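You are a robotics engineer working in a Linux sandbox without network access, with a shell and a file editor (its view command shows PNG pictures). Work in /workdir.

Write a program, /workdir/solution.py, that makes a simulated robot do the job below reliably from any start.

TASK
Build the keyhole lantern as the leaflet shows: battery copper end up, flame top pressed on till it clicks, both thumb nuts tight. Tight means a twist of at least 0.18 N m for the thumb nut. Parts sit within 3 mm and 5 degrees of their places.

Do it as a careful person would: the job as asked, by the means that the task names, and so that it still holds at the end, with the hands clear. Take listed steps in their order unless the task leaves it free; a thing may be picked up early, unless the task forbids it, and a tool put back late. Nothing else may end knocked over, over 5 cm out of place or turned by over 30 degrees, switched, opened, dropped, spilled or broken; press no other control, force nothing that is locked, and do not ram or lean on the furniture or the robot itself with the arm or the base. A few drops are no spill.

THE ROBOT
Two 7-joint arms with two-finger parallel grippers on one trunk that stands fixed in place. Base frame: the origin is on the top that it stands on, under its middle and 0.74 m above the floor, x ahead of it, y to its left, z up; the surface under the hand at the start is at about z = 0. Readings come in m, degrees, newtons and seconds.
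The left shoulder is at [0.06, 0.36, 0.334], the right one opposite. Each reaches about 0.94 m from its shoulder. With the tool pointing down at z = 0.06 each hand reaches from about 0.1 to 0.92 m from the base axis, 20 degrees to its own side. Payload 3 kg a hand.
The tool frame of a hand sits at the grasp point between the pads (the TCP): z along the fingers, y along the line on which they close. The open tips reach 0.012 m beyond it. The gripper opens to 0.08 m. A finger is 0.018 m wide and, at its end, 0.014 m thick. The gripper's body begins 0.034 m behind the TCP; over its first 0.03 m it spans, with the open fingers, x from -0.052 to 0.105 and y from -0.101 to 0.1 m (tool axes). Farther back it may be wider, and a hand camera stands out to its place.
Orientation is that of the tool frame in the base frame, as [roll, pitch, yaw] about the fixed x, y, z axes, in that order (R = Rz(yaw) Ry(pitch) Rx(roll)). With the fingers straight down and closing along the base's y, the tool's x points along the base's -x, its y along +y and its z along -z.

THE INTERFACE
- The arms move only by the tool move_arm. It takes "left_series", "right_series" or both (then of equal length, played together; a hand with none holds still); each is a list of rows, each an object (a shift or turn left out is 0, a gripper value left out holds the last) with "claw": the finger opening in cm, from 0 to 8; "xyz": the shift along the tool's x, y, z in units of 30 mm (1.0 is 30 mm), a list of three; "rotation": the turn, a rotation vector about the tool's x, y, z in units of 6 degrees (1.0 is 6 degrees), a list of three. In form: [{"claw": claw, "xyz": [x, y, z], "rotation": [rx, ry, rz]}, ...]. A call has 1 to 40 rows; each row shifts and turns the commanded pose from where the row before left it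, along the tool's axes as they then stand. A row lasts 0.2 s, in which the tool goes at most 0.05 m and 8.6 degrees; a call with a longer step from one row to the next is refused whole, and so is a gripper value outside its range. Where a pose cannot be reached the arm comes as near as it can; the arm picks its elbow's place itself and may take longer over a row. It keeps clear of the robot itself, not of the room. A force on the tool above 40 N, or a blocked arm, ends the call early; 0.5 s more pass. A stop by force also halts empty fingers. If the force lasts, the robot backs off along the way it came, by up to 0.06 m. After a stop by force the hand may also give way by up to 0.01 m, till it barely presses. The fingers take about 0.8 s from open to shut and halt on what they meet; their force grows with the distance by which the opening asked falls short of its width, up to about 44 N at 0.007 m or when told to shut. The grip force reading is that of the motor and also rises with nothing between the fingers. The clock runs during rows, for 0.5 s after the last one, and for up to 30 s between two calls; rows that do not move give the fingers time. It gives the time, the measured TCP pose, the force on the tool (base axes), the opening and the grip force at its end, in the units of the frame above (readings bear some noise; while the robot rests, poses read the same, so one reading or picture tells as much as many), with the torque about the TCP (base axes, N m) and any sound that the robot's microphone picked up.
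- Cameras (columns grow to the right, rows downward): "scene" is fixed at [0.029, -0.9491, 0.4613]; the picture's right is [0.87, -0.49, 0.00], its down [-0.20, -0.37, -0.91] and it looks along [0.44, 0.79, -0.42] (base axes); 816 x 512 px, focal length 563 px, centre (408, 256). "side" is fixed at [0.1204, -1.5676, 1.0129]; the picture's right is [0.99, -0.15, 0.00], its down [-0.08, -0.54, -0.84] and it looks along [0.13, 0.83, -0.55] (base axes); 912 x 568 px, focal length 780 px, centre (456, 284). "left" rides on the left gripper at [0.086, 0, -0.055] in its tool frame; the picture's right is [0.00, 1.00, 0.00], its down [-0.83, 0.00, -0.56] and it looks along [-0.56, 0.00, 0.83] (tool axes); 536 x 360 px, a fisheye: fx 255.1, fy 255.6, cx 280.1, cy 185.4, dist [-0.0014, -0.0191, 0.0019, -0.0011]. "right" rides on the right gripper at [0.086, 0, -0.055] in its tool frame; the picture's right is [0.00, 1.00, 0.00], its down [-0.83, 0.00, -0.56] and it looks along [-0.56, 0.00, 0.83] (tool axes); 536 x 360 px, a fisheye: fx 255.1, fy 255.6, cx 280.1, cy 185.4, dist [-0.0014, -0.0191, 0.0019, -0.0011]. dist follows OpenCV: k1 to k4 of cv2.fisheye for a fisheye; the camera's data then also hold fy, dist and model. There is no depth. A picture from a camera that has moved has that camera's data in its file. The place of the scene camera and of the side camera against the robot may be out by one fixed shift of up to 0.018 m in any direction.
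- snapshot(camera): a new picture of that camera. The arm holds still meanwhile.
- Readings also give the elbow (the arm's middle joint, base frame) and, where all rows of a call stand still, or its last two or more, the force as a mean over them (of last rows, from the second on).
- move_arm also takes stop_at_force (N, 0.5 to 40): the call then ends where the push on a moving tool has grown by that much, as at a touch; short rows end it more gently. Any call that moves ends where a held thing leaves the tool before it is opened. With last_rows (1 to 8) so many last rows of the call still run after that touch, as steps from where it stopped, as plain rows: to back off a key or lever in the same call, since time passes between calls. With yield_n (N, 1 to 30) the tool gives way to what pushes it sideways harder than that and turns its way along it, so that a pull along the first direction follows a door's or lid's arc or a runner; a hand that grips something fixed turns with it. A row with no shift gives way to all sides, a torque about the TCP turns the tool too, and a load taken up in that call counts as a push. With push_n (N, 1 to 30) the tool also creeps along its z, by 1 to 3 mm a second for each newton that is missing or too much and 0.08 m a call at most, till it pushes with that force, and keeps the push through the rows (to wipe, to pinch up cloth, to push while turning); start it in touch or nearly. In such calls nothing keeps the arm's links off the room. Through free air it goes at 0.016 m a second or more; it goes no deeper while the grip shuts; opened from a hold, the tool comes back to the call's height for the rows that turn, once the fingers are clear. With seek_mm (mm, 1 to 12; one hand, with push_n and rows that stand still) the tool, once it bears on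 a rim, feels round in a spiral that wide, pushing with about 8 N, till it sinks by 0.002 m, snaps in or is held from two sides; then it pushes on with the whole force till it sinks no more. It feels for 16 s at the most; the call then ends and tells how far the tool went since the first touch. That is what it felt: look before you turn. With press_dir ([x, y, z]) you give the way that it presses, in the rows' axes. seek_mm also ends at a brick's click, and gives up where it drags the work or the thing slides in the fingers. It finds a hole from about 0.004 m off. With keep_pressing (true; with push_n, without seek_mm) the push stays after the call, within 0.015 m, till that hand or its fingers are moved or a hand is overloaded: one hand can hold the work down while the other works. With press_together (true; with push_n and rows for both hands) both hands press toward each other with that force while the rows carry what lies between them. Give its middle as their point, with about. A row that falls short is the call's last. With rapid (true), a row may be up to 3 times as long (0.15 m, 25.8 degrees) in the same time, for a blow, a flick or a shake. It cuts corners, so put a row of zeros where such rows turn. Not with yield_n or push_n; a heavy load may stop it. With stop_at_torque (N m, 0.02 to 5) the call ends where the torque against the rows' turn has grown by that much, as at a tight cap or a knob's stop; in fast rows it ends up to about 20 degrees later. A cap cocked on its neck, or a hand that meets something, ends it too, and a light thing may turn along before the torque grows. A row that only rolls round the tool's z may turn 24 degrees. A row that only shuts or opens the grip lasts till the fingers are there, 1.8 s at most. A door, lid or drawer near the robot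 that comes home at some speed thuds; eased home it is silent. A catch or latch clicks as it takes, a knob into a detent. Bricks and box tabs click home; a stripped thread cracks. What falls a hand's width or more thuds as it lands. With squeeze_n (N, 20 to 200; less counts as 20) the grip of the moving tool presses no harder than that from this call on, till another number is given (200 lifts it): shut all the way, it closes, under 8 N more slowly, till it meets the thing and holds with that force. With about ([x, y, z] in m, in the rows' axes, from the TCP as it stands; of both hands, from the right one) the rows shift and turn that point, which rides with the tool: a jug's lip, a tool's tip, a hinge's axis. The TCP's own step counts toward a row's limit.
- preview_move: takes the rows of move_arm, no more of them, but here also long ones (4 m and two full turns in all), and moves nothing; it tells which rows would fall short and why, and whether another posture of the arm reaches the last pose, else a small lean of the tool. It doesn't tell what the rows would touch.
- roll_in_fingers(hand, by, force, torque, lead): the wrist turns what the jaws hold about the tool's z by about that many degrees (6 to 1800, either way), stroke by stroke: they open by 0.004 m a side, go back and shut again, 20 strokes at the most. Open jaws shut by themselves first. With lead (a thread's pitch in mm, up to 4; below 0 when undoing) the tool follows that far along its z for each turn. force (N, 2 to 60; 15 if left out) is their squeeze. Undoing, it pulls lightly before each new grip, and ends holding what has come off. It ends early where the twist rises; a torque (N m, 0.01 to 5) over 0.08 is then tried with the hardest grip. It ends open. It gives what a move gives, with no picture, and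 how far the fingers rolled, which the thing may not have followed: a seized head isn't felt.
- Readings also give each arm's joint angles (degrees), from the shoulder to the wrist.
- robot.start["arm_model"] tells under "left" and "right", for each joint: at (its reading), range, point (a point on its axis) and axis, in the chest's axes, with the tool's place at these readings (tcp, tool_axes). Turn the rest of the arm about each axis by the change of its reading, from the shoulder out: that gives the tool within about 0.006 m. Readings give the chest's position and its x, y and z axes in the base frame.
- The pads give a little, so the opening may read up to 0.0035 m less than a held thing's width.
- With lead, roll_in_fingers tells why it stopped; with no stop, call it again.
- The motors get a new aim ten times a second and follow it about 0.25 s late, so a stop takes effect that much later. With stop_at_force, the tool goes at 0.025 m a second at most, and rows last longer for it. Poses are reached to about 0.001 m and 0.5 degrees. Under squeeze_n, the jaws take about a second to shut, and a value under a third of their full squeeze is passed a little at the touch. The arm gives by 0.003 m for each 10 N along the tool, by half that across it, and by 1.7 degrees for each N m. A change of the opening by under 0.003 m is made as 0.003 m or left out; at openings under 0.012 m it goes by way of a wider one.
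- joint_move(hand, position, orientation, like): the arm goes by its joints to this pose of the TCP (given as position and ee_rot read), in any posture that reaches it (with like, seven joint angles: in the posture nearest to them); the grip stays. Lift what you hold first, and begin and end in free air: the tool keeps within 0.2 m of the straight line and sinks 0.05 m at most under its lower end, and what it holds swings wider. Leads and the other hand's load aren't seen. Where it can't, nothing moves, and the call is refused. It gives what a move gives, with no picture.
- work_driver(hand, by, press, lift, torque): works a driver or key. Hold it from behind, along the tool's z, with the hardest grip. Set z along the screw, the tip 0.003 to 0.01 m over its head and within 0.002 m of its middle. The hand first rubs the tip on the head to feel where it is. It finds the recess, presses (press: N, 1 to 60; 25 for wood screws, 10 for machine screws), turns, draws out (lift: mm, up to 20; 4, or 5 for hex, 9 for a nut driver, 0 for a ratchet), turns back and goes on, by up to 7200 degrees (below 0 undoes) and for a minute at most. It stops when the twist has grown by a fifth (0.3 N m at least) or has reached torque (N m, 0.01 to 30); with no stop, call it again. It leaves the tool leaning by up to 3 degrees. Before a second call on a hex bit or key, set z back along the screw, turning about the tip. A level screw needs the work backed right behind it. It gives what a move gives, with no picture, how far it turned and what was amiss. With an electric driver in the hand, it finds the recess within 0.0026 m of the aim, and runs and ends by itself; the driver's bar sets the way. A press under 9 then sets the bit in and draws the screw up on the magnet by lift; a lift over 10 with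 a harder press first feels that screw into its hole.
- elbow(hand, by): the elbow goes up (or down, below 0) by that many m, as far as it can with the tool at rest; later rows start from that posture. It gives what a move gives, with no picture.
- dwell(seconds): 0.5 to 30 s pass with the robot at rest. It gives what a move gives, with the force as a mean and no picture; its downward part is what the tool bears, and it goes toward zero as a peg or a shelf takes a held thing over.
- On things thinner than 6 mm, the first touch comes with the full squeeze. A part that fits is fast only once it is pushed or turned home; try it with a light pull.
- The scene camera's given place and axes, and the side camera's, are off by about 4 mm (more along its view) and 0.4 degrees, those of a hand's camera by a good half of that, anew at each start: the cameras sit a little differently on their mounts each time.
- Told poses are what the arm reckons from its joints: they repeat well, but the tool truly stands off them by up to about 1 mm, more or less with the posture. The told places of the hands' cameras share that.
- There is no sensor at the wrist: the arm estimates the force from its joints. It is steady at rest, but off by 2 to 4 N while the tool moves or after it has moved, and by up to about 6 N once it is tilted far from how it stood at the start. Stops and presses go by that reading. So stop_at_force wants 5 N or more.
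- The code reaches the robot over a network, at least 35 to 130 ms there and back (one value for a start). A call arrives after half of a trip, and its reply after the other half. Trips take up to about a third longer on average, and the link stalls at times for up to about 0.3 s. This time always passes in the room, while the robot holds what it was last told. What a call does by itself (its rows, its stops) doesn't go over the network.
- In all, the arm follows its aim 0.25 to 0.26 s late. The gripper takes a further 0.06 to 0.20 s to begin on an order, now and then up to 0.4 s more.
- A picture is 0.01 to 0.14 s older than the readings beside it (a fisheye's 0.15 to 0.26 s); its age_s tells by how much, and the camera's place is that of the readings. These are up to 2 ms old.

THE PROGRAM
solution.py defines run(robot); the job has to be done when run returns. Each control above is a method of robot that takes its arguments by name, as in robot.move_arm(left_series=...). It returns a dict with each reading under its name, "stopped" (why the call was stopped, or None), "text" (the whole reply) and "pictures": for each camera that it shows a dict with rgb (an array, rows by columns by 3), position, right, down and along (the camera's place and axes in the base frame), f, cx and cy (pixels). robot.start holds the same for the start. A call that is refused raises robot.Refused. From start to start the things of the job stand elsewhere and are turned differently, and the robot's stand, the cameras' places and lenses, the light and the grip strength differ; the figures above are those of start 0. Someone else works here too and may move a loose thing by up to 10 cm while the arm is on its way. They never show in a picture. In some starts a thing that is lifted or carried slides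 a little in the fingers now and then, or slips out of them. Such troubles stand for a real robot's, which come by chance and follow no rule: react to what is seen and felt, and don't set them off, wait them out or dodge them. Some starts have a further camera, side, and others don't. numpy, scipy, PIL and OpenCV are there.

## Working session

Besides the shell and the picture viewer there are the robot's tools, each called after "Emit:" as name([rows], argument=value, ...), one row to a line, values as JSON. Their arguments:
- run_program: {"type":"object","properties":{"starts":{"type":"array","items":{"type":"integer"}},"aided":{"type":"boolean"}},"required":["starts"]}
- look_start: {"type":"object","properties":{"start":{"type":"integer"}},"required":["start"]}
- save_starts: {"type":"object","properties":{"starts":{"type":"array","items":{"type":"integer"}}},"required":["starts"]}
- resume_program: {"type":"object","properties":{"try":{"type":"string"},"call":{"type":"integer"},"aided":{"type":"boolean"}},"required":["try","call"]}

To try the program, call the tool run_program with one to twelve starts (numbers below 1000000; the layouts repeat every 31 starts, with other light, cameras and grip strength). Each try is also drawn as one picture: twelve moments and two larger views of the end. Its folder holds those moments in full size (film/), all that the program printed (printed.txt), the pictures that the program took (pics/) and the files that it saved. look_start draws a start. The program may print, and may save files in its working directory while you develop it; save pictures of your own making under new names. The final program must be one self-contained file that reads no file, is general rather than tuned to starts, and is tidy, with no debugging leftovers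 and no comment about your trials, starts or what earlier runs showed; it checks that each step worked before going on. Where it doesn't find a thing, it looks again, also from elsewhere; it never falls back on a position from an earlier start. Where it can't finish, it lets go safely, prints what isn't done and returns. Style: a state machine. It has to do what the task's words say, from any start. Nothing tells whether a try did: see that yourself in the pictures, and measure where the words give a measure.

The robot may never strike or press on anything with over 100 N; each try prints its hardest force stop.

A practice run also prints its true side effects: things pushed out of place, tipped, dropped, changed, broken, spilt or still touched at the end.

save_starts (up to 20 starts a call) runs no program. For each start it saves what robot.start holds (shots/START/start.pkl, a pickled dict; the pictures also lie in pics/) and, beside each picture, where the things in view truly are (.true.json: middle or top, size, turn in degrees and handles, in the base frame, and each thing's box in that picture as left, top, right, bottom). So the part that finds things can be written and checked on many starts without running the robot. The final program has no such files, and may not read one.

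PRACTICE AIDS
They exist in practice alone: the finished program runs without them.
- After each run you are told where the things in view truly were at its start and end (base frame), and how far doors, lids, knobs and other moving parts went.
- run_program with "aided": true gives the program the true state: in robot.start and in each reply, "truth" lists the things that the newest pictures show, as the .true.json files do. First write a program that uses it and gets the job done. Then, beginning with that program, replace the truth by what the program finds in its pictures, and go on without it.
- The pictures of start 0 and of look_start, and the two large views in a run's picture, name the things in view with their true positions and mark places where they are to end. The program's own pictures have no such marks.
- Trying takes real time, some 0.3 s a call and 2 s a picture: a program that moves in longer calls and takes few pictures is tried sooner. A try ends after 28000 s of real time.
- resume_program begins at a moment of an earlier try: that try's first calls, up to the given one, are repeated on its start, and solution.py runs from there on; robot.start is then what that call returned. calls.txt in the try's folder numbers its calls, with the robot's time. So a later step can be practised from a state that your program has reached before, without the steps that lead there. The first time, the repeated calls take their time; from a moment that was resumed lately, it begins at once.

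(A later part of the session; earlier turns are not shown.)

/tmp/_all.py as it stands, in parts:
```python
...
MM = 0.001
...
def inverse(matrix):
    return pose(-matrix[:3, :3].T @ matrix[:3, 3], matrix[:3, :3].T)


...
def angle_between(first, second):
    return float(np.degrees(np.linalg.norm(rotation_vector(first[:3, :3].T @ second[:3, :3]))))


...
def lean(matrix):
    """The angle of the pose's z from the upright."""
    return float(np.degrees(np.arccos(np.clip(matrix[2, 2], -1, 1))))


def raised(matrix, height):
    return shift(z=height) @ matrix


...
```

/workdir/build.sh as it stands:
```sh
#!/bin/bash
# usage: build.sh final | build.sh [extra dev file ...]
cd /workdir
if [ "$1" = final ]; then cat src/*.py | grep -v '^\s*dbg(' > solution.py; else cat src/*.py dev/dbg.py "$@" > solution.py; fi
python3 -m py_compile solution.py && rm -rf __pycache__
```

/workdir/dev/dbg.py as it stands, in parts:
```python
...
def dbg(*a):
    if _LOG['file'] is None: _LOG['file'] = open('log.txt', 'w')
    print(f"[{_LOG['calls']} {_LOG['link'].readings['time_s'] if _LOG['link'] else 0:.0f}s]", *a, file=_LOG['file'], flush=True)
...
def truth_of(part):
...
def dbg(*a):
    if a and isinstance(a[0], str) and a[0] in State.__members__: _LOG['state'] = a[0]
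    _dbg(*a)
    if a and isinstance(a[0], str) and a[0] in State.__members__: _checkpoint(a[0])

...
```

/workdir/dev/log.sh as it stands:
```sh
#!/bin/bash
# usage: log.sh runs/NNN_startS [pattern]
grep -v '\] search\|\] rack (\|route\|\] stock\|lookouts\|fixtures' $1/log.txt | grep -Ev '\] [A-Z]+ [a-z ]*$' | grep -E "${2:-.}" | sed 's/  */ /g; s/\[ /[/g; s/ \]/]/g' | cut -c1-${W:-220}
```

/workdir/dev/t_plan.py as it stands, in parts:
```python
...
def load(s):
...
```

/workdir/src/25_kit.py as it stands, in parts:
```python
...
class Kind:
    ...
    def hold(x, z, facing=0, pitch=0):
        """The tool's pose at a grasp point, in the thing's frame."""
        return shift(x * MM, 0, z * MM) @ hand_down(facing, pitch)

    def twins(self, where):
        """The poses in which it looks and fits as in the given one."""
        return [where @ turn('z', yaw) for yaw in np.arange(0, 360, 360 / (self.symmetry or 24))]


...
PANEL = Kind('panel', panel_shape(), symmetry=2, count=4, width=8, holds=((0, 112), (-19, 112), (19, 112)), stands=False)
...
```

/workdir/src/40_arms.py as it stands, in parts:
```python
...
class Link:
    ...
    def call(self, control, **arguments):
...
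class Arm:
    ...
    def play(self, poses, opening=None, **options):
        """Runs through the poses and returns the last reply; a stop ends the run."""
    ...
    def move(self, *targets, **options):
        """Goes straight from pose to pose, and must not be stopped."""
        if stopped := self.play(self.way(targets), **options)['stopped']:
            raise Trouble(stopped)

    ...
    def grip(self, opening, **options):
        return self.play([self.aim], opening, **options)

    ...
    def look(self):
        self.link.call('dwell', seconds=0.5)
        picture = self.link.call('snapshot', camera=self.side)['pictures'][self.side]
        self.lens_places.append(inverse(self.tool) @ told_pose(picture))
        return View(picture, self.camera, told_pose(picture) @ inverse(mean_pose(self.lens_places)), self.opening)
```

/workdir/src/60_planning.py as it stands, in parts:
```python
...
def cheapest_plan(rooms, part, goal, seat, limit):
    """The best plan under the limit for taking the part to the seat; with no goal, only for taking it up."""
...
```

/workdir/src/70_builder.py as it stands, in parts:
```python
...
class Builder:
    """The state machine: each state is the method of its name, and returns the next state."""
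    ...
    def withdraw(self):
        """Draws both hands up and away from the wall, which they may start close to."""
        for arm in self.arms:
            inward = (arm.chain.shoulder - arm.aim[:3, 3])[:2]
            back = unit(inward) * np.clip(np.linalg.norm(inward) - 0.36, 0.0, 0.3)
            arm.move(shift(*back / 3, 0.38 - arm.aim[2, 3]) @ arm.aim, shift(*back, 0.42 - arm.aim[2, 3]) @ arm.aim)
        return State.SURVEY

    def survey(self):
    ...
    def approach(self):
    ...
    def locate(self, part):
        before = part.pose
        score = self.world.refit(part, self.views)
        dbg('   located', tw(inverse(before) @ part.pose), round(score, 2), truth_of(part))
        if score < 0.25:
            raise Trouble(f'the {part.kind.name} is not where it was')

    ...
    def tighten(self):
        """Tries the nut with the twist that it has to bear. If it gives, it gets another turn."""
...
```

View /workdir/runs/033_start7/film.png

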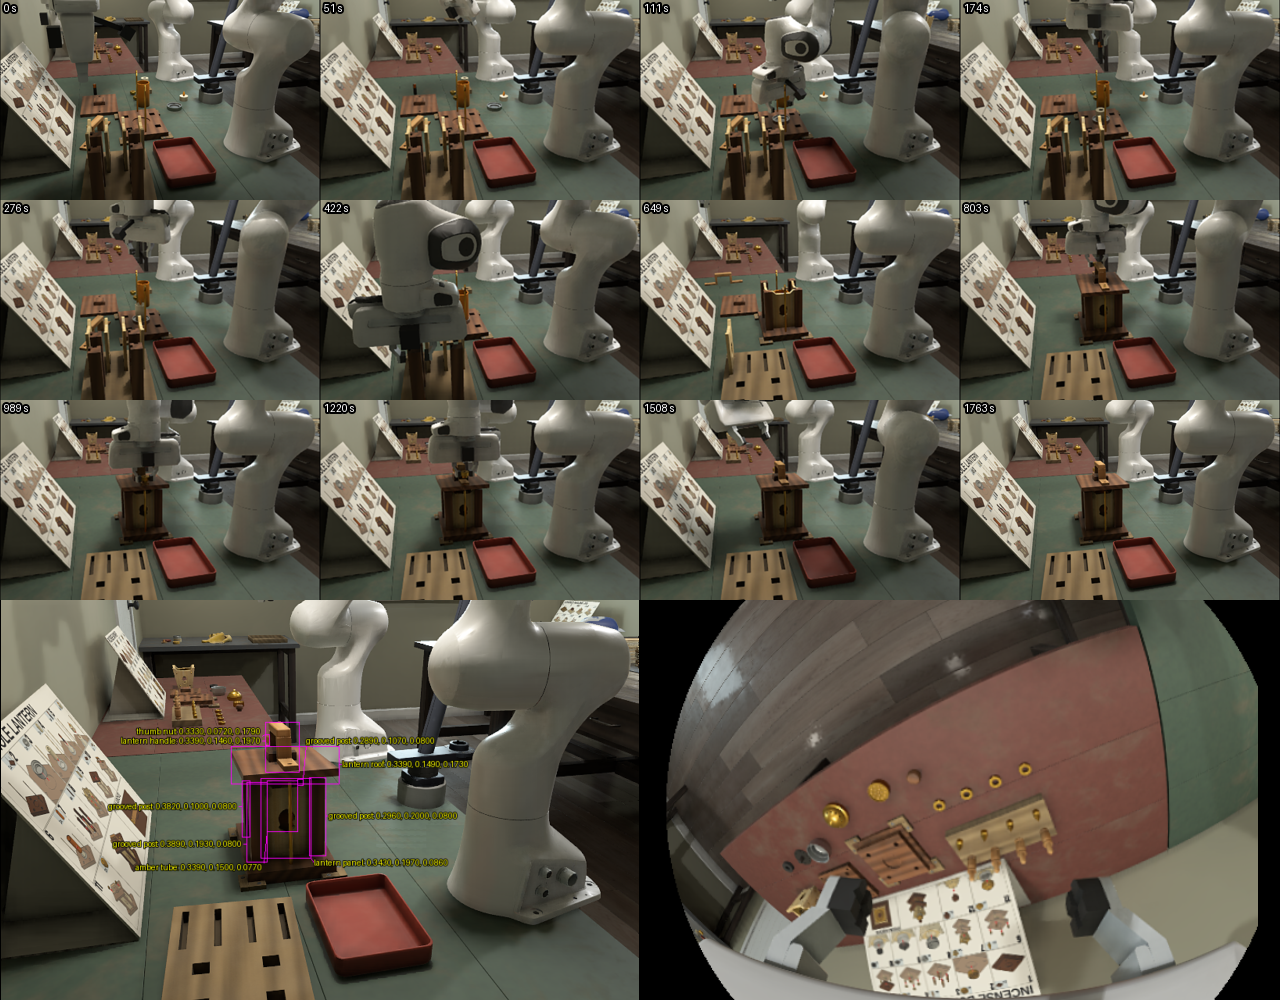

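```bash
cd /workdir && for s in 3 7; do ls -l --time-style=+%T runs/033_start$s/pics/*.png | awk '{print $6,$7}' | sed -n '1p;10p;12p;20p;40p;60p;80p;100p;120p;140p;$p'; ls runs/033_start$s/pics/*.png | wc -l; ls -l --time-style=+%T runs/033_start$s | awk '{print $5,$6,$7}'; done; nproc; du -sh runs; df -h /workdir | tail -1; cat dev/pics.py; python3 dev/pics.py runs/033_start7 548 573 577 650 672 676
```

```text
00:00:00 runs/033_start3/pics/000_left.png
00:00:00 runs/033_start3/pics/034_right.png
00:00:00 runs/033_start3/pics/043_right.png
00:00:00 runs/033_start3/pics/095_left.png
00:00:00 runs/033_start3/pics/1083_right.png
00:00:00 runs/033_start3/pics/1164_right.png
00:00:00 runs/033_start3/pics/1249_right.png
00:00:00 runs/033_start3/pics/1341_left.png
00:00:00 runs/033_start3/pics/1425_left.png
00:00:00 runs/033_start3/pics/232_right.png
00:00:00 runs/033_start3/pics/998_right.png
262
  
30023 00:00:00 calls.txt
4096 00:38:13 film
1645654 00:00:00 film.png
60293 00:37:26 log.txt
1164673 00:37:26 looks.pkl
20480 00:37:24 pics
451 00:37:33 printed.txt
103939 23:49:31 solution.py
3961009 00:37:26 states.pkl
00:00:00 runs/033_start7/pics/000_left.png
00:00:00 runs/033_start7/pics/034_right.png
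00:00:00 runs/033_start7/pics/043_right.png
00:00:00 runs/033_start7/pics/095_left.png
00:00:00 runs/033_start7/pics/1075_right.png
00:00:00 runs/033_start7/pics/1157_right.png
00:00:00 runs/033_start7/pics/1241_right.png
00:00:00 runs/033_start7/pics/1332_right.png
00:00:00 runs/033_start7/pics/250_right.png
00:00:00 runs/033_start7/pics/378_left.png
00:00:00 runs/033_start7/pics/995_left.png
243
  
27426 00:00:00 calls.txt
4096 00:33:13 film
1649606 00:00:00 film.png
56899 00:32:43 log.txt
1077464 00:32:43 looks.pkl
20480 00:32:41 pics
371 00:32:48 printed.txt
103939 23:49:32 solution.py
3754499 00:32:43 states.pkl
2
563M	runs
/dev/vda        252G  2.2G   79G   3% /
exec(open('/workdir/dev/looks.py').read())
recs,cams=load_looks(sys.argv[1])
R={r['call']:r for r in recs}
ims=[np.clip(R[int(c)]['view'].rgb[:,:,::-1]*1.3,0,255).astype(np.uint8) for c in sys.argv[2:]]
if len(ims)%2: ims.append(ims[0]*0)
cv2.imwrite('/tmp/o.png',np.vstack([np.hstack(ims[i:i+2]) for i in range(0,len(ims),2)]))Traceback (most recent call last):
  File "/workdir/dev/pics.py", line 4, in <module>
    ims=[np.clip(R[int(c)]['view'].rgb[:,:,::-1]*1.3,0,255).astype(np.uint8) for c in sys.argv[2:]]
                 ~^^^^^^^^
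KeyError: 573
```

View /tmp/o.png

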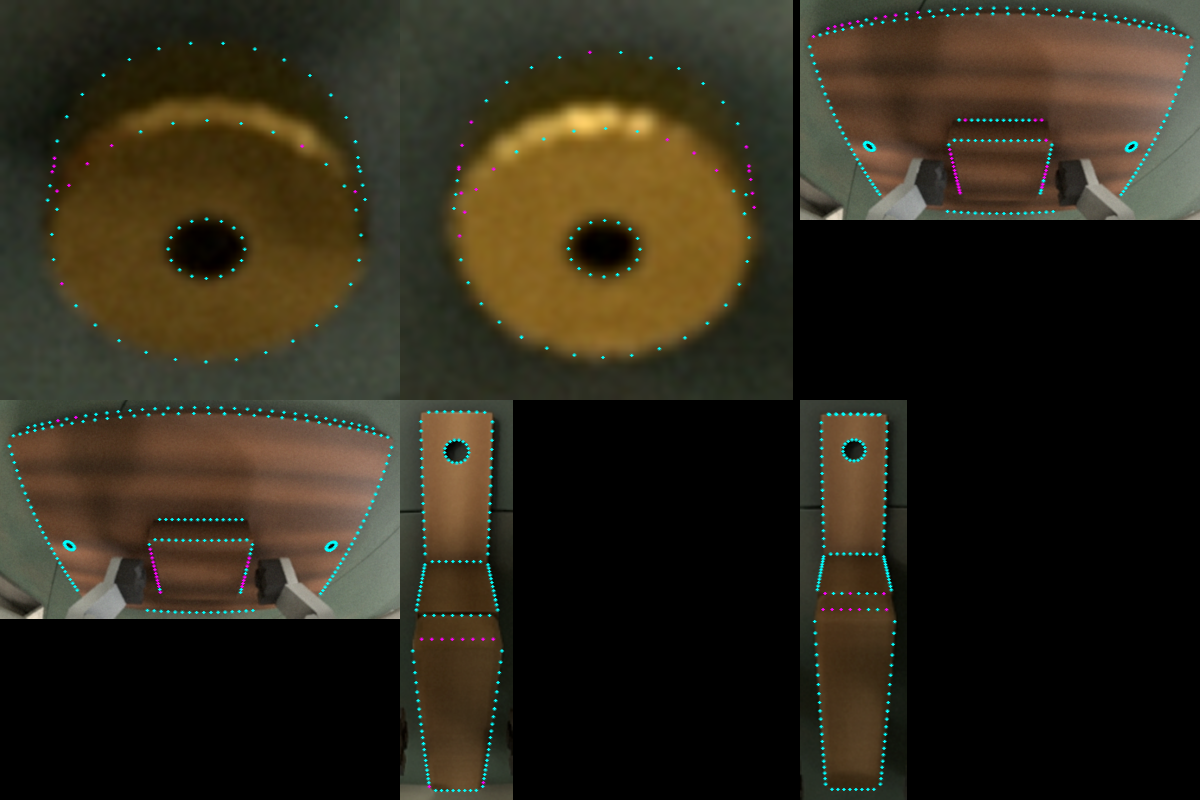

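```bash
cd /workdir && sed -n 1,70p dev/looks.py; ls runs/033_start7/pics/*.png | sed 's/.*\///' | sort -n | sed -n '1,8p;108,135p' | tr '\n' ' '
```

```text
exec(open('/workdir/dev/lib.py').read())
import pickle
KIND={k.name:k for k in (BENCH,BASE,RACK,*LOOSE_KINDS)}
def load_looks(d):
    recs=pickle.load(open(f'{d}/looks.pkl','rb'))
    fs=[f for f in sorted(glob.glob(f'{d}/pics/*t.png'),key=lambda f:int(f.split('/')[-1].split('_')[0]))]
    pos=np.array([json.load(open(f.replace('.png','.json')))['position'] for f in fs])
    cams={'left':Camera(),'right':Camera()}; k=-1
    for r in recs:
        k+=1+next(i for i in range(len(fs)-k-1) if np.abs(pos[k+1+i]-r['told'][:3,3]).max()<1e-6)
        c=cams[r['side']]; c.mount=r['mount']; c.bench_tint=r['tint']
        v=View(load_pic(fs[k]),c,r['tool'],r['opening']); v.name=fs[k]; v.drift=np.eye(4); r['view']=v
        r['scene']={i:Thing(KIND[n].shape,T,KIND[n]) for i,n,T in r['things']}
        if 'part' in r:
            i,n,T=r['part']; r['held']=i not in r['scene']
            if r['held']: r['scene'][i]=Thing(KIND[n].shape,r['tool']@r['grip'],KIND[n])
            r['thing']=r['scene'][i]
    return recs,cams
def tiles(ims,cols,size):
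    out=np.zeros((-(-len(ims)//cols)*size,cols*size,3),np.uint8)
    for i,im in enumerate(ims):
        im=im[:size,:size]; out[i//cols*size:i//cols*size+im.shape[0],i%cols*size:i%cols*size+im.shape[1]]=im
    cv2.imwrite('/tmp/o.png',out)
def crop(r,size=400,margin=15,things=None,dots=True,gain=1.0):
    v=r['view']; th=things or [r['thing']]
    keep=v.rgb; v.rgb=np.clip(keep*gain,0,255)
    if dots: im=overlay(v,th,list(r['scene'].values()),crop=margin,size=size)
    else: im=overlay(v,[Thing(Shape(*t.shape.solids),t.pose) for t in th],[],crop=margin,size=size)
    v.rgb=keep
    cv2.putText(im,f"{r['call']} {r['state']}",(4,14),0,0.5,(0,255,255)); return im
def refit(items,builder,dims,free,freedom=spread((1.5,1.5,0.6),(0.15,0.15,0.7)),rounds=(4,3,2,2,2),sigma=1.5):
    """items: (thing, view, scene); every item has a pose of its own."""
    dims=dict(dims); d0=dict(dims)
    items=[(copy(t),v,[o for o in sc if o is not t]) for t,v,sc in items]
    us=[resting(t,freedom) for t,_,_ in items]
    for reach in rounds:
        for inner in range(2):
            sh=builder(**dims); alt=[builder(**{**dims,k:dims[k]+1e-4}) for k in free]
            S=np.eye(len(free))/sigma**2; b=-np.array([dims[k]-d0[k] for k in free])/sigma**2; parts=[]
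            for (th,v,sc),u in zip(items,us):
                th.shape=sh; t=Trace(th,v,sc,reach)
                if not len(t): continue
                width=reach*0.5; m,tr=t.misses(width); w=tr/(1+(m/(0.6*width))**2)**2
                eye=transform(inverse(th.pose),v.pose[:3,3]); g=t.leverage(th.pose)[:,:3]; o=sh.outline(eye)
                B=np.array([(((a.outline(eye)-o)[t.shown,:3]*g).sum(1)/1e-4 if len(a.outline(eye))==len(o) else 0*g[:,0]) for a in alt]).T
                A=u.leverage(t); K=np.diag(u.spread**-2.)
                Haa=A.T@(A*w[:,None])+K; Hab=A.T@(B*w[:,None]); ba=A.T@(w*m)-K@u.twist
                S+=B.T@(B*w[:,None])-Hab.T@np.linalg.solve(Haa,Hab); b+=B.T@(w*m)-Hab.T@np.linalg.solve(Haa,ba); parts.append((u,Haa,Hab,ba))
            step=np.linalg.solve(S,b)
            for u,Haa,Hab,ba in parts: u.move(np.linalg.solve(Haa,ba-Hab@step))
            for k,s in zip(free,step): dims[k]+=s
    sh=builder(**dims)
    for t,_,_ in items: t.shape=sh
    print(' '.join(f'{k}={dims[k]:.2f}({s:.2f})' for k,s in zip(free,np.sqrt(np.diag(np.linalg.inv(S))))),'| support',np.mean([edge_support(t,[v],sc) for t,v,sc in items]).round(2),'n',len(items),'dz',np.mean([u.twist[2]*1000 for u in us]).round(2))
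    return dims,items
def items_of(recs,name,near=0.2,upright=True):
    out=[]
    for r in recs:
        for t in r['scene'].values():
            c=transform(t.pose,t.shape.bounds.centre)
            if t.kind.name==name and np.linalg.norm(c-r['view'].pose[:3,3])<near and r['view'].sees(t.points(),list(r['scene'].values()),own=t).mean()>0.15:
                t=r['scene'][next(k for k,o in r['scene'].items() if o is t)]
                if upright: t.pose=shift(*t.pose[:3,3])@turn('z',heading(t.pose[:3,0]))
                out.append((t,r['view'],list(r['scene'].values())))
    return out
def show_items(items,size=320,margin=8,gain=1.3):
    ims=[]
    for t,v,sc in items:
        keep=v.rgb; v.rgb=np.clip(keep*gain,0,255); ims.append(overlay(v,[t],sc,crop=margin,size=size)); v.rgb=keep
    return ims
000_left.png 000_right.png 000_scene.png 000_side.png 010_left.png 013_left.png 019_left.png 023_left.png 736_right.png 741_right.png 746_right.png 751_right.png 756_right.png 764_right.png 768_right.png 775_right.png 782_left.png 785_left.png 788_left.png 791_left.png 794_left.png 800_right.png 803_right.png 806_right.png 809_right.png 812_right.png 818_right.png 822_right.png 830_right.png 834_right.png 841_right.png 845_right.png 851_right.png 858_left.png 862_left.png 865_left.png 
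```

```bash
cd /workdir && cat > dev/pics.py <<'EOF'
import sys, glob, cv2, numpy as np
fs={int(f.split('/')[-1].split('_')[0]):f for f in glob.glob(sys.argv[1]+'/pics/*t.png')}
ims=[]
for c in map(int,sys.argv[2:]):
    k=min(fs,key=lambda k:abs(k-c)); im=np.clip(cv2.imread(fs[k])*1.3,0,255).astype(np.uint8); cv2.putText(im,str(k),(4,16),0,0.6,(0,255,255)); ims.append(im)
if len(ims)%2: ims.append(ims[0]*0)
cv2.imwrite('/tmp/o.png',np.vstack([np.hstack(ims[i:i+2]) for i in range(0,len(ims),2)]))
EOF
python3 dev/pics.py runs/033_start7 548 572 576 650 671 675; python3 - <<'EOF'
import cv2,glob
im=cv2.imread('/workdir/runs/033_start7/pics/010_left.png'); print(im.shape)
EOF
ls /workdir/*.png /workdir/dev/*.png /tmp/*.png 2>/dev/null | head -30
```

```text
(360, 536, 3)
/tmp/o.png
```

View /tmp/o.png

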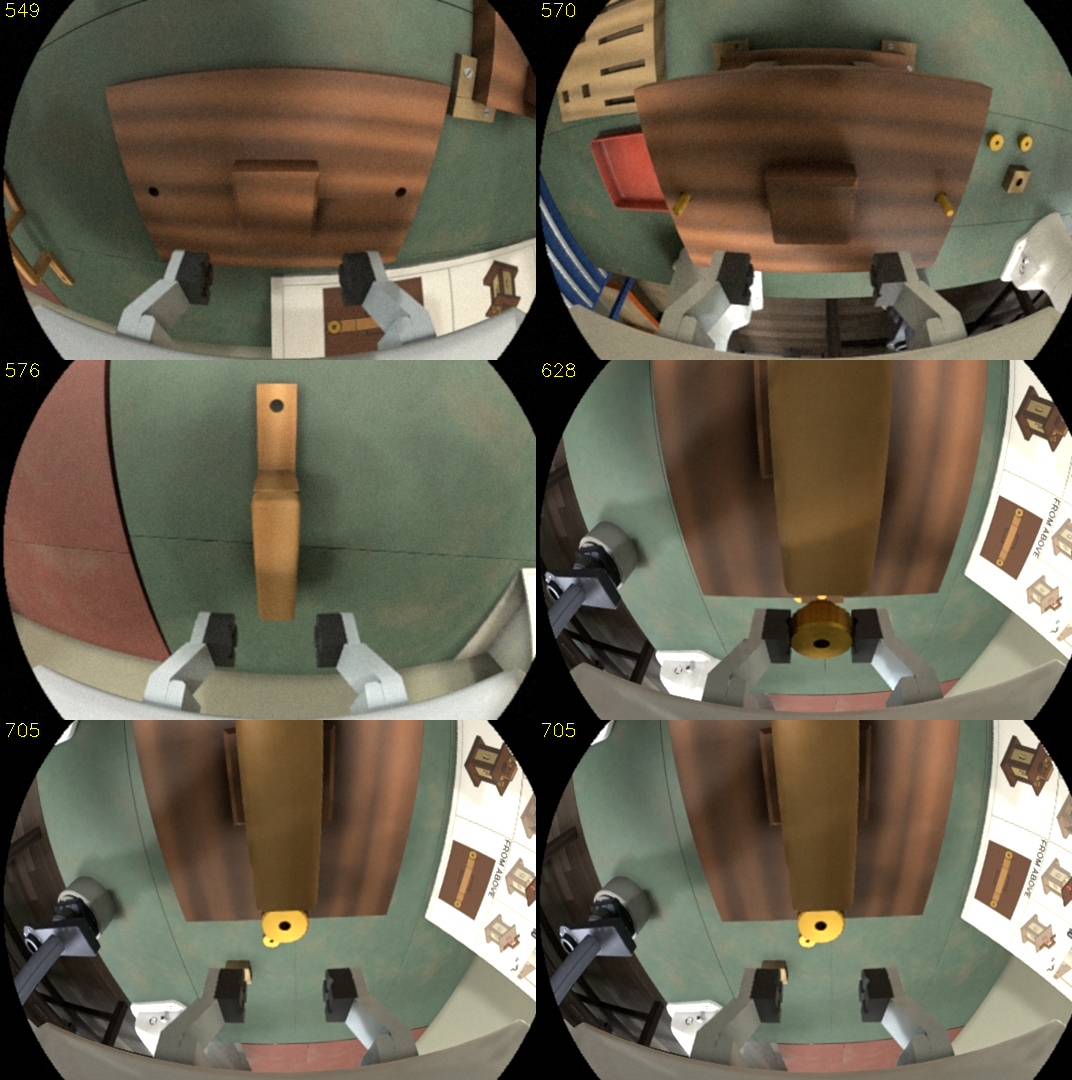

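```bash
cd /workdir
cat > dev/pics.py <<'EOF'
exec(open('/workdir/dev/looks.py').read())
recs=pickle.load(open(f'{sys.argv[1]}/looks.pkl','rb'))
fs=glob.glob(sys.argv[1]+'/pics/*t.png'); pos=np.array([json.load(open(f.replace('.png','.json')))['position'] for f in fs])
ims=[]
for c in map(int,sys.argv[2:]):
    r=min(recs,key=lambda r:abs(r['call']-c)); f=fs[np.abs(pos-r['told'][:3,3]).sum(1).argmin()]
    im=np.clip(cv2.imread(f)*1.3,0,255).astype(np.uint8); cv2.putText(im,f"{r['call']} {r['state']}",(4,16),0,0.6,(0,255,255)); ims.append(im)
if len(ims)%2: ims.append(ims[0]*0)
cv2.imwrite('/tmp/o.png',np.vstack([np.hstack(ims[i:i+2]) for i in range(0,len(ims),2)]))
EOF
W=150 bash dev/log.sh runs/033_start3 | awk '/plan panel 1/,/plan roof/' | grep -v 'width\|sighted\|place'; W=150 bash dev/log.sh runs/033_start3 | awk '/plan thumb nut 1/,/TROUBLE/' | tail -12
```

```text
[378 523s] plan panel 1 left (433.4,351.8,120.1) yaw -109.5 lean 180.0 1.8
[383 533s] located [-0. -0.51 -0.11 -0. 0. 0.43] 0.81 
[387 537s] located [-0.02 0.06 0.09 -0.01 0. -0.09] 0.72 
[389 540s] gripped [-0.15 -0.1 0.32 -0.18 -0.09 0.1] 
[395 548s] held 0.56 0.50 [-0.01 0.17 0.]
[395 548s] drift [0.15 0.01 0.37] [-0.04 0.04 0.02] [array([-0.2, 0.1, 0. , -0. , -0. , 0.1]), array([0., -0., 0., 0., 0., -0.])]
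[399 552s] held 0.57 0.54 [-0.01 0.2 0.]
[399 552s] drift [0.09 0.18 0.62] [-0.05 0.01 0.02] [array([0.3, -0.1, 0. , 0. , 0.1, -0.]), array([0., -0., -0., 0., 0., 0.])]
[401 561s] inserted 0 7.8 7.7 [0.39 -0.36 -7.78 -0.12 -0.06 -0.16] 
[405 564s] drift [0.13 0.11 0.28] [-0.05 -0.01 0.02] []
[405 564s] checked [0. -0.12 0.42 0.03 0. 0.01] 0.87 
[406 566s] plan panel 2 left (518.9,341.9,120.1) yaw 70.6 lean 180.0 3.4
[411 573s] located [0.17 0.41 -0.31 0. 0. 0.11] 0.79 
[415 577s] located [-0.21 -0.02 0.29 -0. 0. 0.07] 0.76 
[417 580s] gripped [0.16 -0.21 0.62 -0. 0.41 0.04] 
[423 586s] held 0.61 0.59 [-0.01 -0.32 0.]
[423 586s] drift [-0.24 -0.05 0.05] [-0.06 0. 0.07] [array([-0.1, 0. , 0. , -0. , -0. , 0.]), array([0.1, 0.1, -0. , -0. , 0. , 0.])]
[427 590s] held 0.63 0.60 [-0.01 -0.33 0.]
[427 590s] drift [-0.22 -0.02 -0.16] [-0.06 0. 0.06] [array([0.1, 0. , -0. , -0. , 0. , 0.]), array([0.1, 0.1, -0. , 0. , 0. , 0.])]
[429 599s] inserted 0 15.3 14.6 [-0.97 -0.07 -15.28 0.05 -0.05 -0.08] 
[433 602s] drift [-0.34 0.3 -0.24] [-0.09 0.01 0.01] []
[433 602s] else 0.45 0.46 [-0.32 0.59 -0.05 -0.61 -0.46 -0.22]
[433 602s] checked [-0.09 0.89 -0.06 -0.44 -0.04 -0.31] 0.45 
[434 604s] plan panel 3 right (473.1,338.0,122.0) yaw -109.4 lean 165.0 2.3
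[443 621s] located [0.2 -1. -0.33 -0.01 0. 0.13] 0.76 
[447 626s] located [-0.13 -0.02 0.22 -0.01 0. 0.05] 0.73 
[449 628s] gripped [-0.34 -0.25 -0. -0.02 -0.2 0.22] 
[455 635s] held 0.76 0.69 [0.01 -0.03 -0.]
[455 635s] drift [-0.52 -0.21 0.58] [0. 0.05 0.01] [array([0. , -0.2, -0. , 0.1, -0. , -0.1]), array([0., 0., 0., -0., 0., -0.])]
[459 639s] held 0.75 0.67 [0.01 -0.03 -0.]
[459 639s] drift [-0.7 -0.28 0.5] [0. 0.08 -0.] [array([0.2, -0. , -0. , 0. , -0. , 0.]), array([0. , -0. , 0. , 0. , 0. , -0.1])]
[461 648s] inserted 0 7.0 8.0 [-1.74 -0.44 -6.73 -0.2 0.22 -0.19] 
[465 651s] drift [-0.63 -0.14 0.55] [0.05 0.09 0.02] []
[465 651s] checked [0.25 -0.1 0.49 -0.01 0.04 0.51] 0.86 
[466 653s] plan panel 4 left (558.7,327.9,122.0) yaw 70.5 lean 165.0 2.8
[473 668s] said: move_arm heard: thud
[475 669s] leaning 0.47 0.5 (552.2,309.0,8.1) yaw -109.5 lean 6.6
[475 669s] located [7.17 0.06 0.52 -0. 0. -0.19] 0.47 
[479 674s] leaning 0.45 0.56 (550.2,302.5,9.2) yaw -109.5 lean 5.5
[479 674s] located [6.49 0.04 0.5 0.01 0. -0.01] 0.45 
[481 676s] gripped [0.33 0.59 -0.23 -0.07 0.21 -0.23] 
[487 683s] held 0.08 0.02 [0.06 -2.37 6.3]
[487 683s] drift [0.14 0.05 0.81] [-0.05 0.03 0.01] [array([0. , -0.1, -0. , -0. , 0. , -0.]), array([0. , -0.1, 0. , 0.1, -0. , 0.])]
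[491 686s] held 0.07 0.02 [-0. 3.5 -0.]
[491 686s] drift [0.09 -0.22 0.74] [-0.07 0.02 0.01] [array([0. , -0.1, -0. , -0. , 0. , -0.]), array([-0. , -0. , 0. , 0. , 0. , 0.1])]
[493 690s] stopped: stopped in row 6 (left hand): the force on the tool changed by as much as was asked; the commanded pose now li
[493 690s] inserted 0 117.5 16.3 [-30.54 0.02 -113.41 0.09 -0.16 0.09] 
[496 692s] held 0.08 0.04 [-0.02 0.14 6.97]
[496 692s] drift [0.19 -0.14 0.78] [-0.07 0.02 0.01] [array([-0. , -0. , 0. , -0.1, 0. , -0.]), array([-0.1, 0.1, 0. , -0. , -0. , 0.])]
[498 696s] stopped: stopped in row 7 (left hand): the force on the tool changed by as much as was asked; the commanded pose now li
[498 696s] inserted 1 117.6 16.3 [-30.98 0.14 -113.44 -0.02 0.44 0.06] 
[501 698s] held 0.07 0.22 [0.42 4.99 8.83]
[501 698s] drift [0.15 -0.2 0.85] [-0.06 0.03 0.02] [array([-0. , -0.1, 0. , -0. , -0. , -0.]), array([0. , -0. , 0. , -0. , -0.1, 0.])]
[503 702s] stopped: stopped in row 4 (left hand): the force on the tool changed by as much as was asked; the commanded pose now li
[503 702s] inserted 2 122.8 22.1 [-49.87 0.24 -112.18 -0.13 -0.03 -0.18] 
[506 704s] held 0.56 0.64 [0.16 4.89 2.15]
[506 704s] drift [0.47 -0.11 0.65] [-0.06 0.05 0.06] [array([0.1, 0.1, -0. , 0. , 0. , 0.1]), array([0. , 0. , 0. , 0. , -0. , 0.2])]
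[508 712s] inserted 3 28.1 26.9 [-13.49 -0.16 -24.63 0.14 0.03 0.07] 
[512 715s] drift [0.23 -0.02 0.34] [-0.04 0.04 0.08] []
[512 715s] checked [0.07 0.17 0.72 -0.05 0.04 0.06] 0.88 
[513 717s] plan roof right (376.2,-101.5,25.6) yaw 155.8 lean 180.0 2.2
[889 1267s] sighted 
[889 1267s] drift [0.34 -0.09 -0.49] [0. 0. 0.] []
[890 1269s] stopped: stopped in row 1 (right hand): the force on the tool changed by as much as was asked; the commanded pose now l
[891 1271s] stopped: stopped in row 9 (right hand): the force on the tool changed by as much as was asked; the commanded pose now l
[891 1271s] set on [0.62 0.69 -12.99 -0.1 -0.14 -0.05] [1.2 0.9 1.4] 
[894 1273s] held 0.3 0.41 [0.02 0.01 -5.71]
[894 1273s] sighted 
[894 1273s] drift [-0.79 0.15 -0.3] [0. 0.01 0.01] []
[895 1275s] stopped: stopped in row 2 (right hand): the force on the tool changed by as much as was asked; the commanded pose now l
[896 1279s] stopped: stopped in row 13 (right hand): the force on the tool changed by as much as was asked; the commanded pose now 
[896 1279s] set on [1.62 -0.44 -13.39 -0.04 -0.15 0.24] [1.3 -0.4 2.4] 
[896 1279s] TROUBLE the thumb nut 2 does not go in
```

```bash
cd /workdir && grep -n -A22 'plan panel 4' runs/033_start3/log.txt | cut -c1-200 | head -16; W=170 bash dev/log.sh runs/033_start3 | awk '/plan thumb nut 1/,/plan thumb nut 2/' | head -40 | grep -v 'sighted\|located\|width'; python3 dev/pics.py runs/033_start3 443 475 479 487 506 512
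```

```text
411:[466 653s] plan panel 4 left (558.7,327.9,122.0) yaw 70.5 lean 165.0 2.8
412-[466 653s] APPROACH panel
413-[466 653s]    route [     20.4      20.8 9000001.7      21.1       1.9]
414-[469 661s]    route [1.]
415-[473 668s]    said: move_arm heard: thud
416-[475 669s]    leaning 0.47 0.5 (552.2,309.0,8.1) yaw -109.5 lean 6.6
417-[475 669s]    located [ 7.17  0.06  0.52 -0.    0.   -0.19] 0.47 
418-[475 669s] GRASP panel
419-[479 674s]    leaning 0.45 0.56 (550.2,302.5,9.2) yaw -109.5 lean 5.5
420-[479 674s]    located [ 6.49  0.04  0.5   0.01  0.   -0.01] 0.45 
421-[481 676s]    width 0.0075 21.8 [0.9 0.1 0.2]
422-[481 676s]    gripped [ 0.33  0.59 -0.23 -0.07  0.21 -0.23] 
423-[482 679s] CARRY panel
424-[482 679s]    place (347.9,85.2,150.9) yaw -13.4 lean 164.8 0.5
425-[482 679s]    route [1.1]
426-[484 681s] ALIGN panel
[604 843s] plan thumb nut 1 right (339.8,-119.9,14.5) yaw 165.0 lean 180.0 0.6
[619 865s] gripped [-0.09 -0.19 -0.22 -0.11 0. 0.1] 
[620 867s] place (322.2,59.4,190.0) yaw -103.6 lean 180.0 0.2
[625 872s] held 0.73 0.68 [0.01 0.13 0.]
[625 872s] drift [-0.48 -0.52 -0.42] [-0.04 0.09 0.06] []
[629 876s] held 0.8 0.74 [0.01 0.11 0.]
[629 876s] drift [-0.39 -0.63 -0.55] [-0.04 0.07 0.07] []
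[631 879s] set on [0.06 -0.1 -5.07 -0.2 -0.12 0.17] [0.9 1.1 1.] 
[688 999s] said: roll_in_fingers fingers rolled: 50.0 | strokes: 1
[699 1034s] stopped: the twist at the wrist rose to the torque asked for
[699 1034s] said: roll_in_fingers fingers rolled: 38.0 | strokes: 2
[699 1034s] tight True 1 
[703 1037s] drift [-0.43 -0.04 -0.96] [-0.02 0.04 0.04] []
[703 1037s] else 0.21 0.24 [-2.34 0.12 -0.7 -0.09 4.03 0.01]
[742 1088s] merits [('rack', 0.87), ('tray', 0.71), ('block', 0.91), ('thumb nut', 0.81)]
[742 1088s] mounts [array([0.09, 0.32, 2.96, 0.03, -0.13, -0.08]), array([-1.39, 3.1 , -0.56, -0.11, 0.37, -0.35])]
[742 1088s] plan thumb nut right (275.6,-357.6,16.5) yaw 180.0 lean 150.0 3.1
[753 1104s] gripped [-0.36 0.09 -0.1 -0.05 -0. -0.08] 
[754 1106s] place (379.8,-360.3,18.0) yaw -120.0 lean 150.0 0.1
[759 1111s] held 0.74 0.70 [0. 0.31 0.]
[763 1115s] held 0.71 0.70 [0.01 0.42 0.]
[765 1118s] inserted 0 -1.6 0.0 [-1. -0.19 1.26 -0.1 0.1 0.17] 
[769 1121s] checked [-0.39 -0.05 0.08 0. -0.01 -0.] 0.62 
[770 1124s] plan thumb nut 2 right (379.9,-360.4,15.1) yaw 180.0 lean 180.0 1.1
```

View /tmp/o.png

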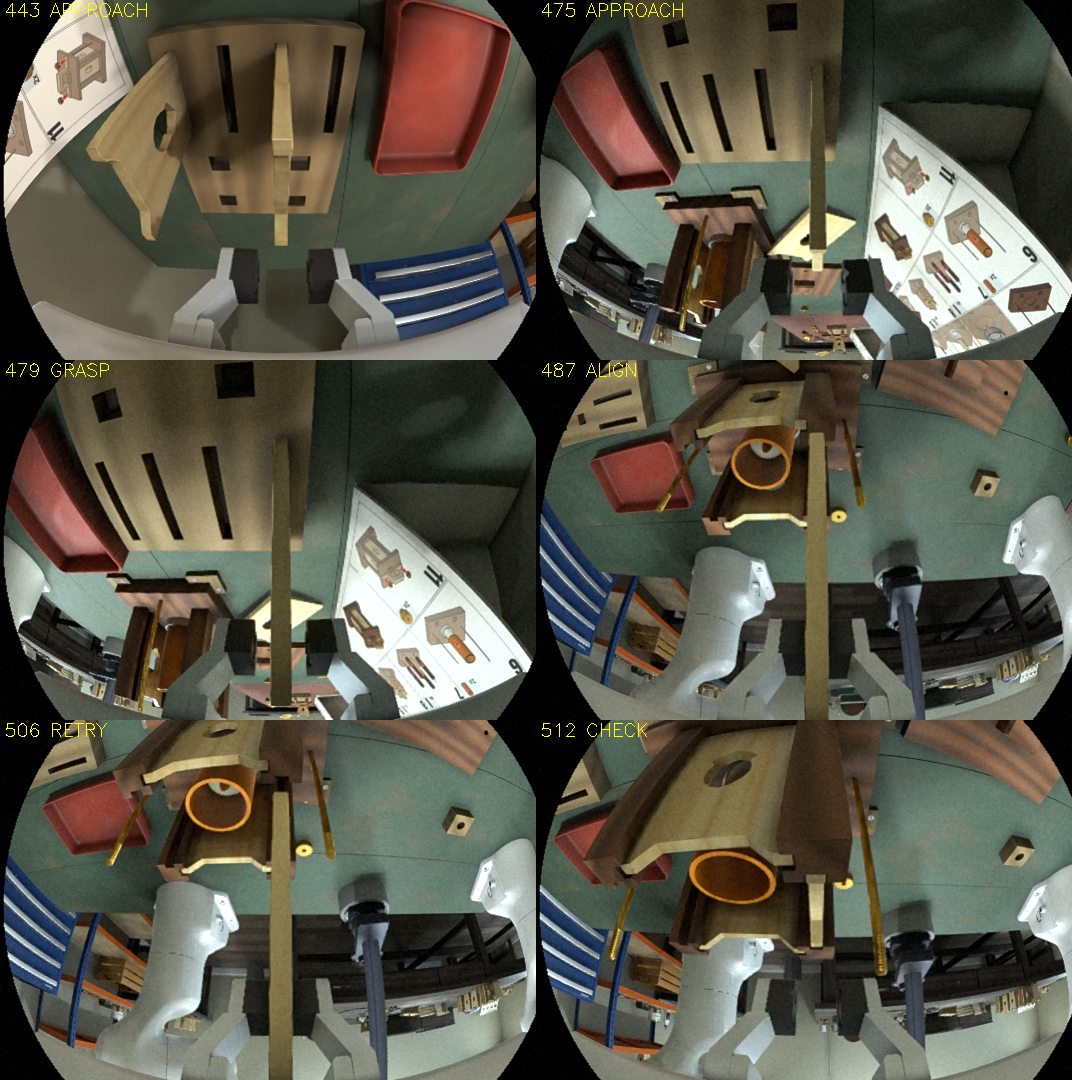

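```bash
cd /workdir && python3 dev/pics.py runs/033_start3 415 423 427 433; sed -n '425,436p' runs/033_start3/calls.txt; ls runs/033_start3/film
```

```text
425 589.2 s move_arm
426 590.3 s dwell
427 590.3 s snapshot
428 592.1 s move_arm
429 598.6 s move_arm
430 599.6 s move_arm
431 600.5 s move_arm
432 601.6 s dwell
433 601.6 s snapshot
434 603.9 s move_arm
435 607.1 s joint_move
436 609.5 s joint_move
00_0s.png
01_49s.png
02_118s.png
03_186s.png
04_291s.png
05_448s.png
06_683s.png
07_843s.png
08_1039s.png
09_1279s.png
10_1578s.png
11_1897s.png
```

View /tmp/o.png

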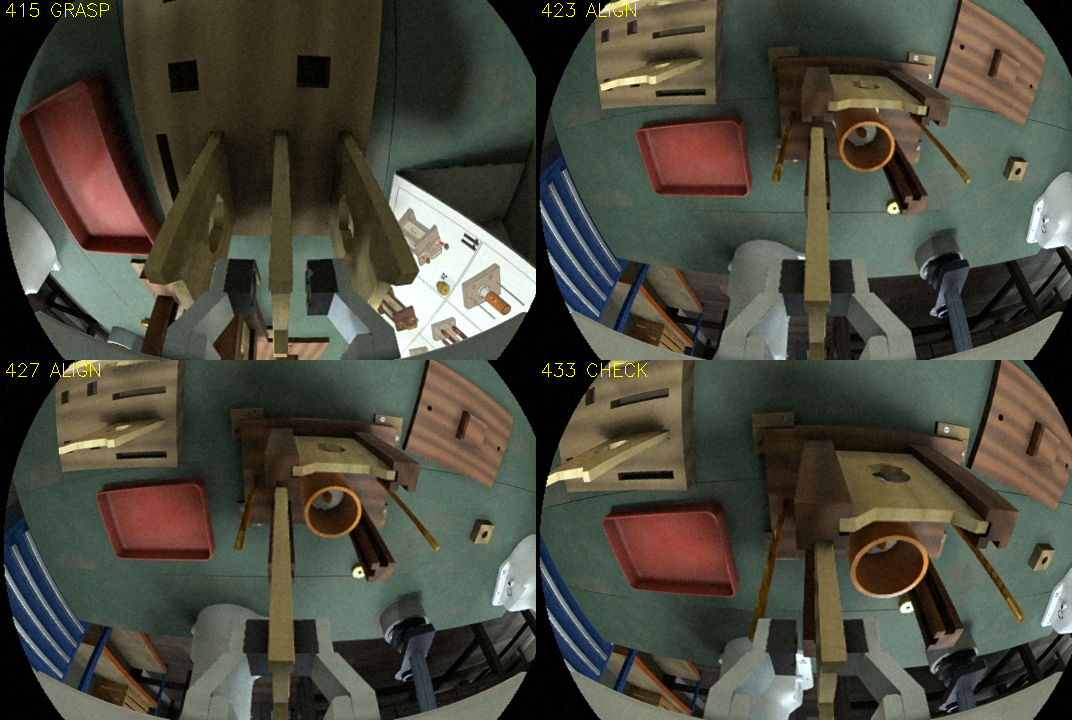

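```bash
cd /workdir && cat > /tmp/a.py <<'EOF'
exec(open('/workdir/dev/looks.py').read())
for d in sorted(glob.glob('runs/0[123]*')):
    try: recs=pickle.load(open(f'{d}/looks.pkl','rb'))
    except Exception: continue
    for a,r in zip(recs,recs[1:]):
        if r.get('state')=='CHECK' and r.get('part',(0,0))[1]=='panel':
            g=inverse(r['grip']); print(d[5:],r['call'],r['goal'],r['side'],np.round(g[:3,3]*1000,1),'pitch',round(180-lean(g)),'w',a['opening'],r['opening'])
EOF
python3 /tmp/a.py; grep -n 'checked\|TROUBLE\|stopped' runs/020_start6/log.txt | cut -c1-140 | head -12; grep -c . runs/020_start6/log.txt
```

```text
020_start6 599 panel 1 right [  0.4  -0.  112.8] pitch 0 w 0.007 0.04
020_start6 635 panel 2 right [-18.6  -0.  112.7] pitch 0 w 0.0073 0.0394
020_start6 730 panel 3 left [  0.2  -0.  112.8] pitch 1 w 0.007 0.04
023_start6 631 panel 2 right [-18.6  -0.  112.4] pitch 0 w 0.0076 0.0165
023_start6 663 panel 3 right [  0.5  -0.  112.7] pitch 0 w 0.007 0.0159
023_start6 698 panel 4 left [-19.1   0.  112.7] pitch 0 w 0.0076 0.0165
033_start3 405 panel 1 left [ -0.1  -0.  112.3] pitch 0 w 0.0075 0.0165
033_start3 433 panel 2 left [-18.8   0.  112.6] pitch 0 w 0.0072 0.0163
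033_start3 465 panel 3 right [ -0.3  -0.  113.8] pitch 15 w 0.0075 0.0165
033_start3 512 panel 4 left [-18.3   0.  103.9] pitch 26 w 0.0075 0.0165
033_start7 399 panel 1 left [  0.6   0.  111.7] pitch 0 w 0.0074 0.0166
033_start7 427 panel 2 left [-19.3   0.  112.4] pitch 0 w 0.0074 0.0163
033_start7 459 panel 3 right [ -0.6   0.  113.9] pitch 15 w 0.007 0.016
033_start7 491 panel 4 left [-19.   -0.  113.9] pitch 15 w 0.0074 0.0166
2:[490 651s] TROUBLE no way found to bring the post 4
43:[553 739s]    stopped: stopped in row 10 (left hand): the force on the tool changed by as much as was asked; the commanded pose now l
48:[559 744s]    checked [-0.01 -0.24  0.43 -0.03 -0.03 -0.06] 0.6 TRUE-est [ 1.3 -0.2 -0.5] yaw -0.4 tilt 0 z [0.008, 0.152]
73:[595 799s]    stopped: stopped in row 12 (right hand): the force on the tool changed by as much as was asked; the commanded pose now 
77:[599 802s]    checked [-0.09 -0.17  0.2   0.07 -0.01  0.31] 0.79 TRUE-est [ 1.1 -0.2 -0.1] yaw -180.5 tilt 0 z [0.022, 0.15]
101:[631 847s]    stopped: stopped in row 14 (right hand): the force on the tool changed by as much as was asked; the commanded pose now 
106:[635 852s]    checked [ 0.14  0.43  0.16 -0.23  0.1  -1.73] 0.31 TRUE-est [-9.9 11.8 47.9] yaw -177.9 tilt 6 z [0.068, 0.2]
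111:[639 860s]    stopped: stopped in row 7 (right hand): the force on the tool passed its limit at 61 N (the readings are from after the
112:[639 860s] TROUBLE stopped in row 7 (right hand): the force on the tool passed its limit at 61 N (the readings are from after the stop);
154:[706 957s]    stopped: stopped in row 32 (left hand): the force on the tool changed by as much as was asked; the commanded pose now l
166:[726 992s]    stopped: stopped in row 12 (left hand): the force on the tool changed by as much as was asked; the commanded pose now l
170:[730 995s]    checked [ 0.23 -0.73  0.4  -0.4   0.12 -0.19] 0.87 TRUE-est [ 0.9  0.8 -0.3] yaw -0.4 tilt 0 z [0.022, 0.15]
378
```

```bash
cd /workdir
cat > dev/x_stick.py <<'EOF'
def run(robot):
    b = Builder(robot); b.withdraw(); b.survey()
    rooms = b.planner.rooms(b.world)
    plans = [cheapest_plan(rooms[:1], p, None, None, 60) for p in b.world.loose if p.kind is PANEL]
    b.plan = plan = min(filter(None, plans), key=lambda p: p.cost); plan.goal = b.steps[9]
    b.approach(); arm, part = plan.arm, plan.part
    arm.move(raised(part.pose @ plan.reach, 8 * MM)); b.views.append(arm.look()); b.locate(part)
    dbg('GRASP')
    trials(b, [(-18.7, 112.65)] * 12 + [(x, 112.65) for x in np.arange(-20, -17, 0.25)])
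def trials(b, holds):
    plan = b.plan; arm, part = plan.arm, plan.part
    twin = min(PANEL.twins(part.pose), key=lambda t: angle_between(t @ PANEL.hold(0, 112), arm.aim))
    for x, z in holds:
        t0 = _time.time()
        tool = twin @ PANEL.hold(x, z)
        arm.move(raised(tool, 0.02), tool); arm.grip(0); w = arm.opening
        at = (inverse(twin) @ arm.tool)[:3, 3] * 1000
        arm.move(raised(tool, 0.01), raised(tool, 0.002))
        arm.play([arm.aim, raised(arm.aim, 0.008)], 0.016)
        b.link.call('snapshot', camera=arm.side)
        print(np.round(at, 1), w, truth_of(part).split('tilt')[-1], round(_time.time() - t0, 1))
EOF
bash build.sh dev/x_stick.py
```

```text
(no output)
```

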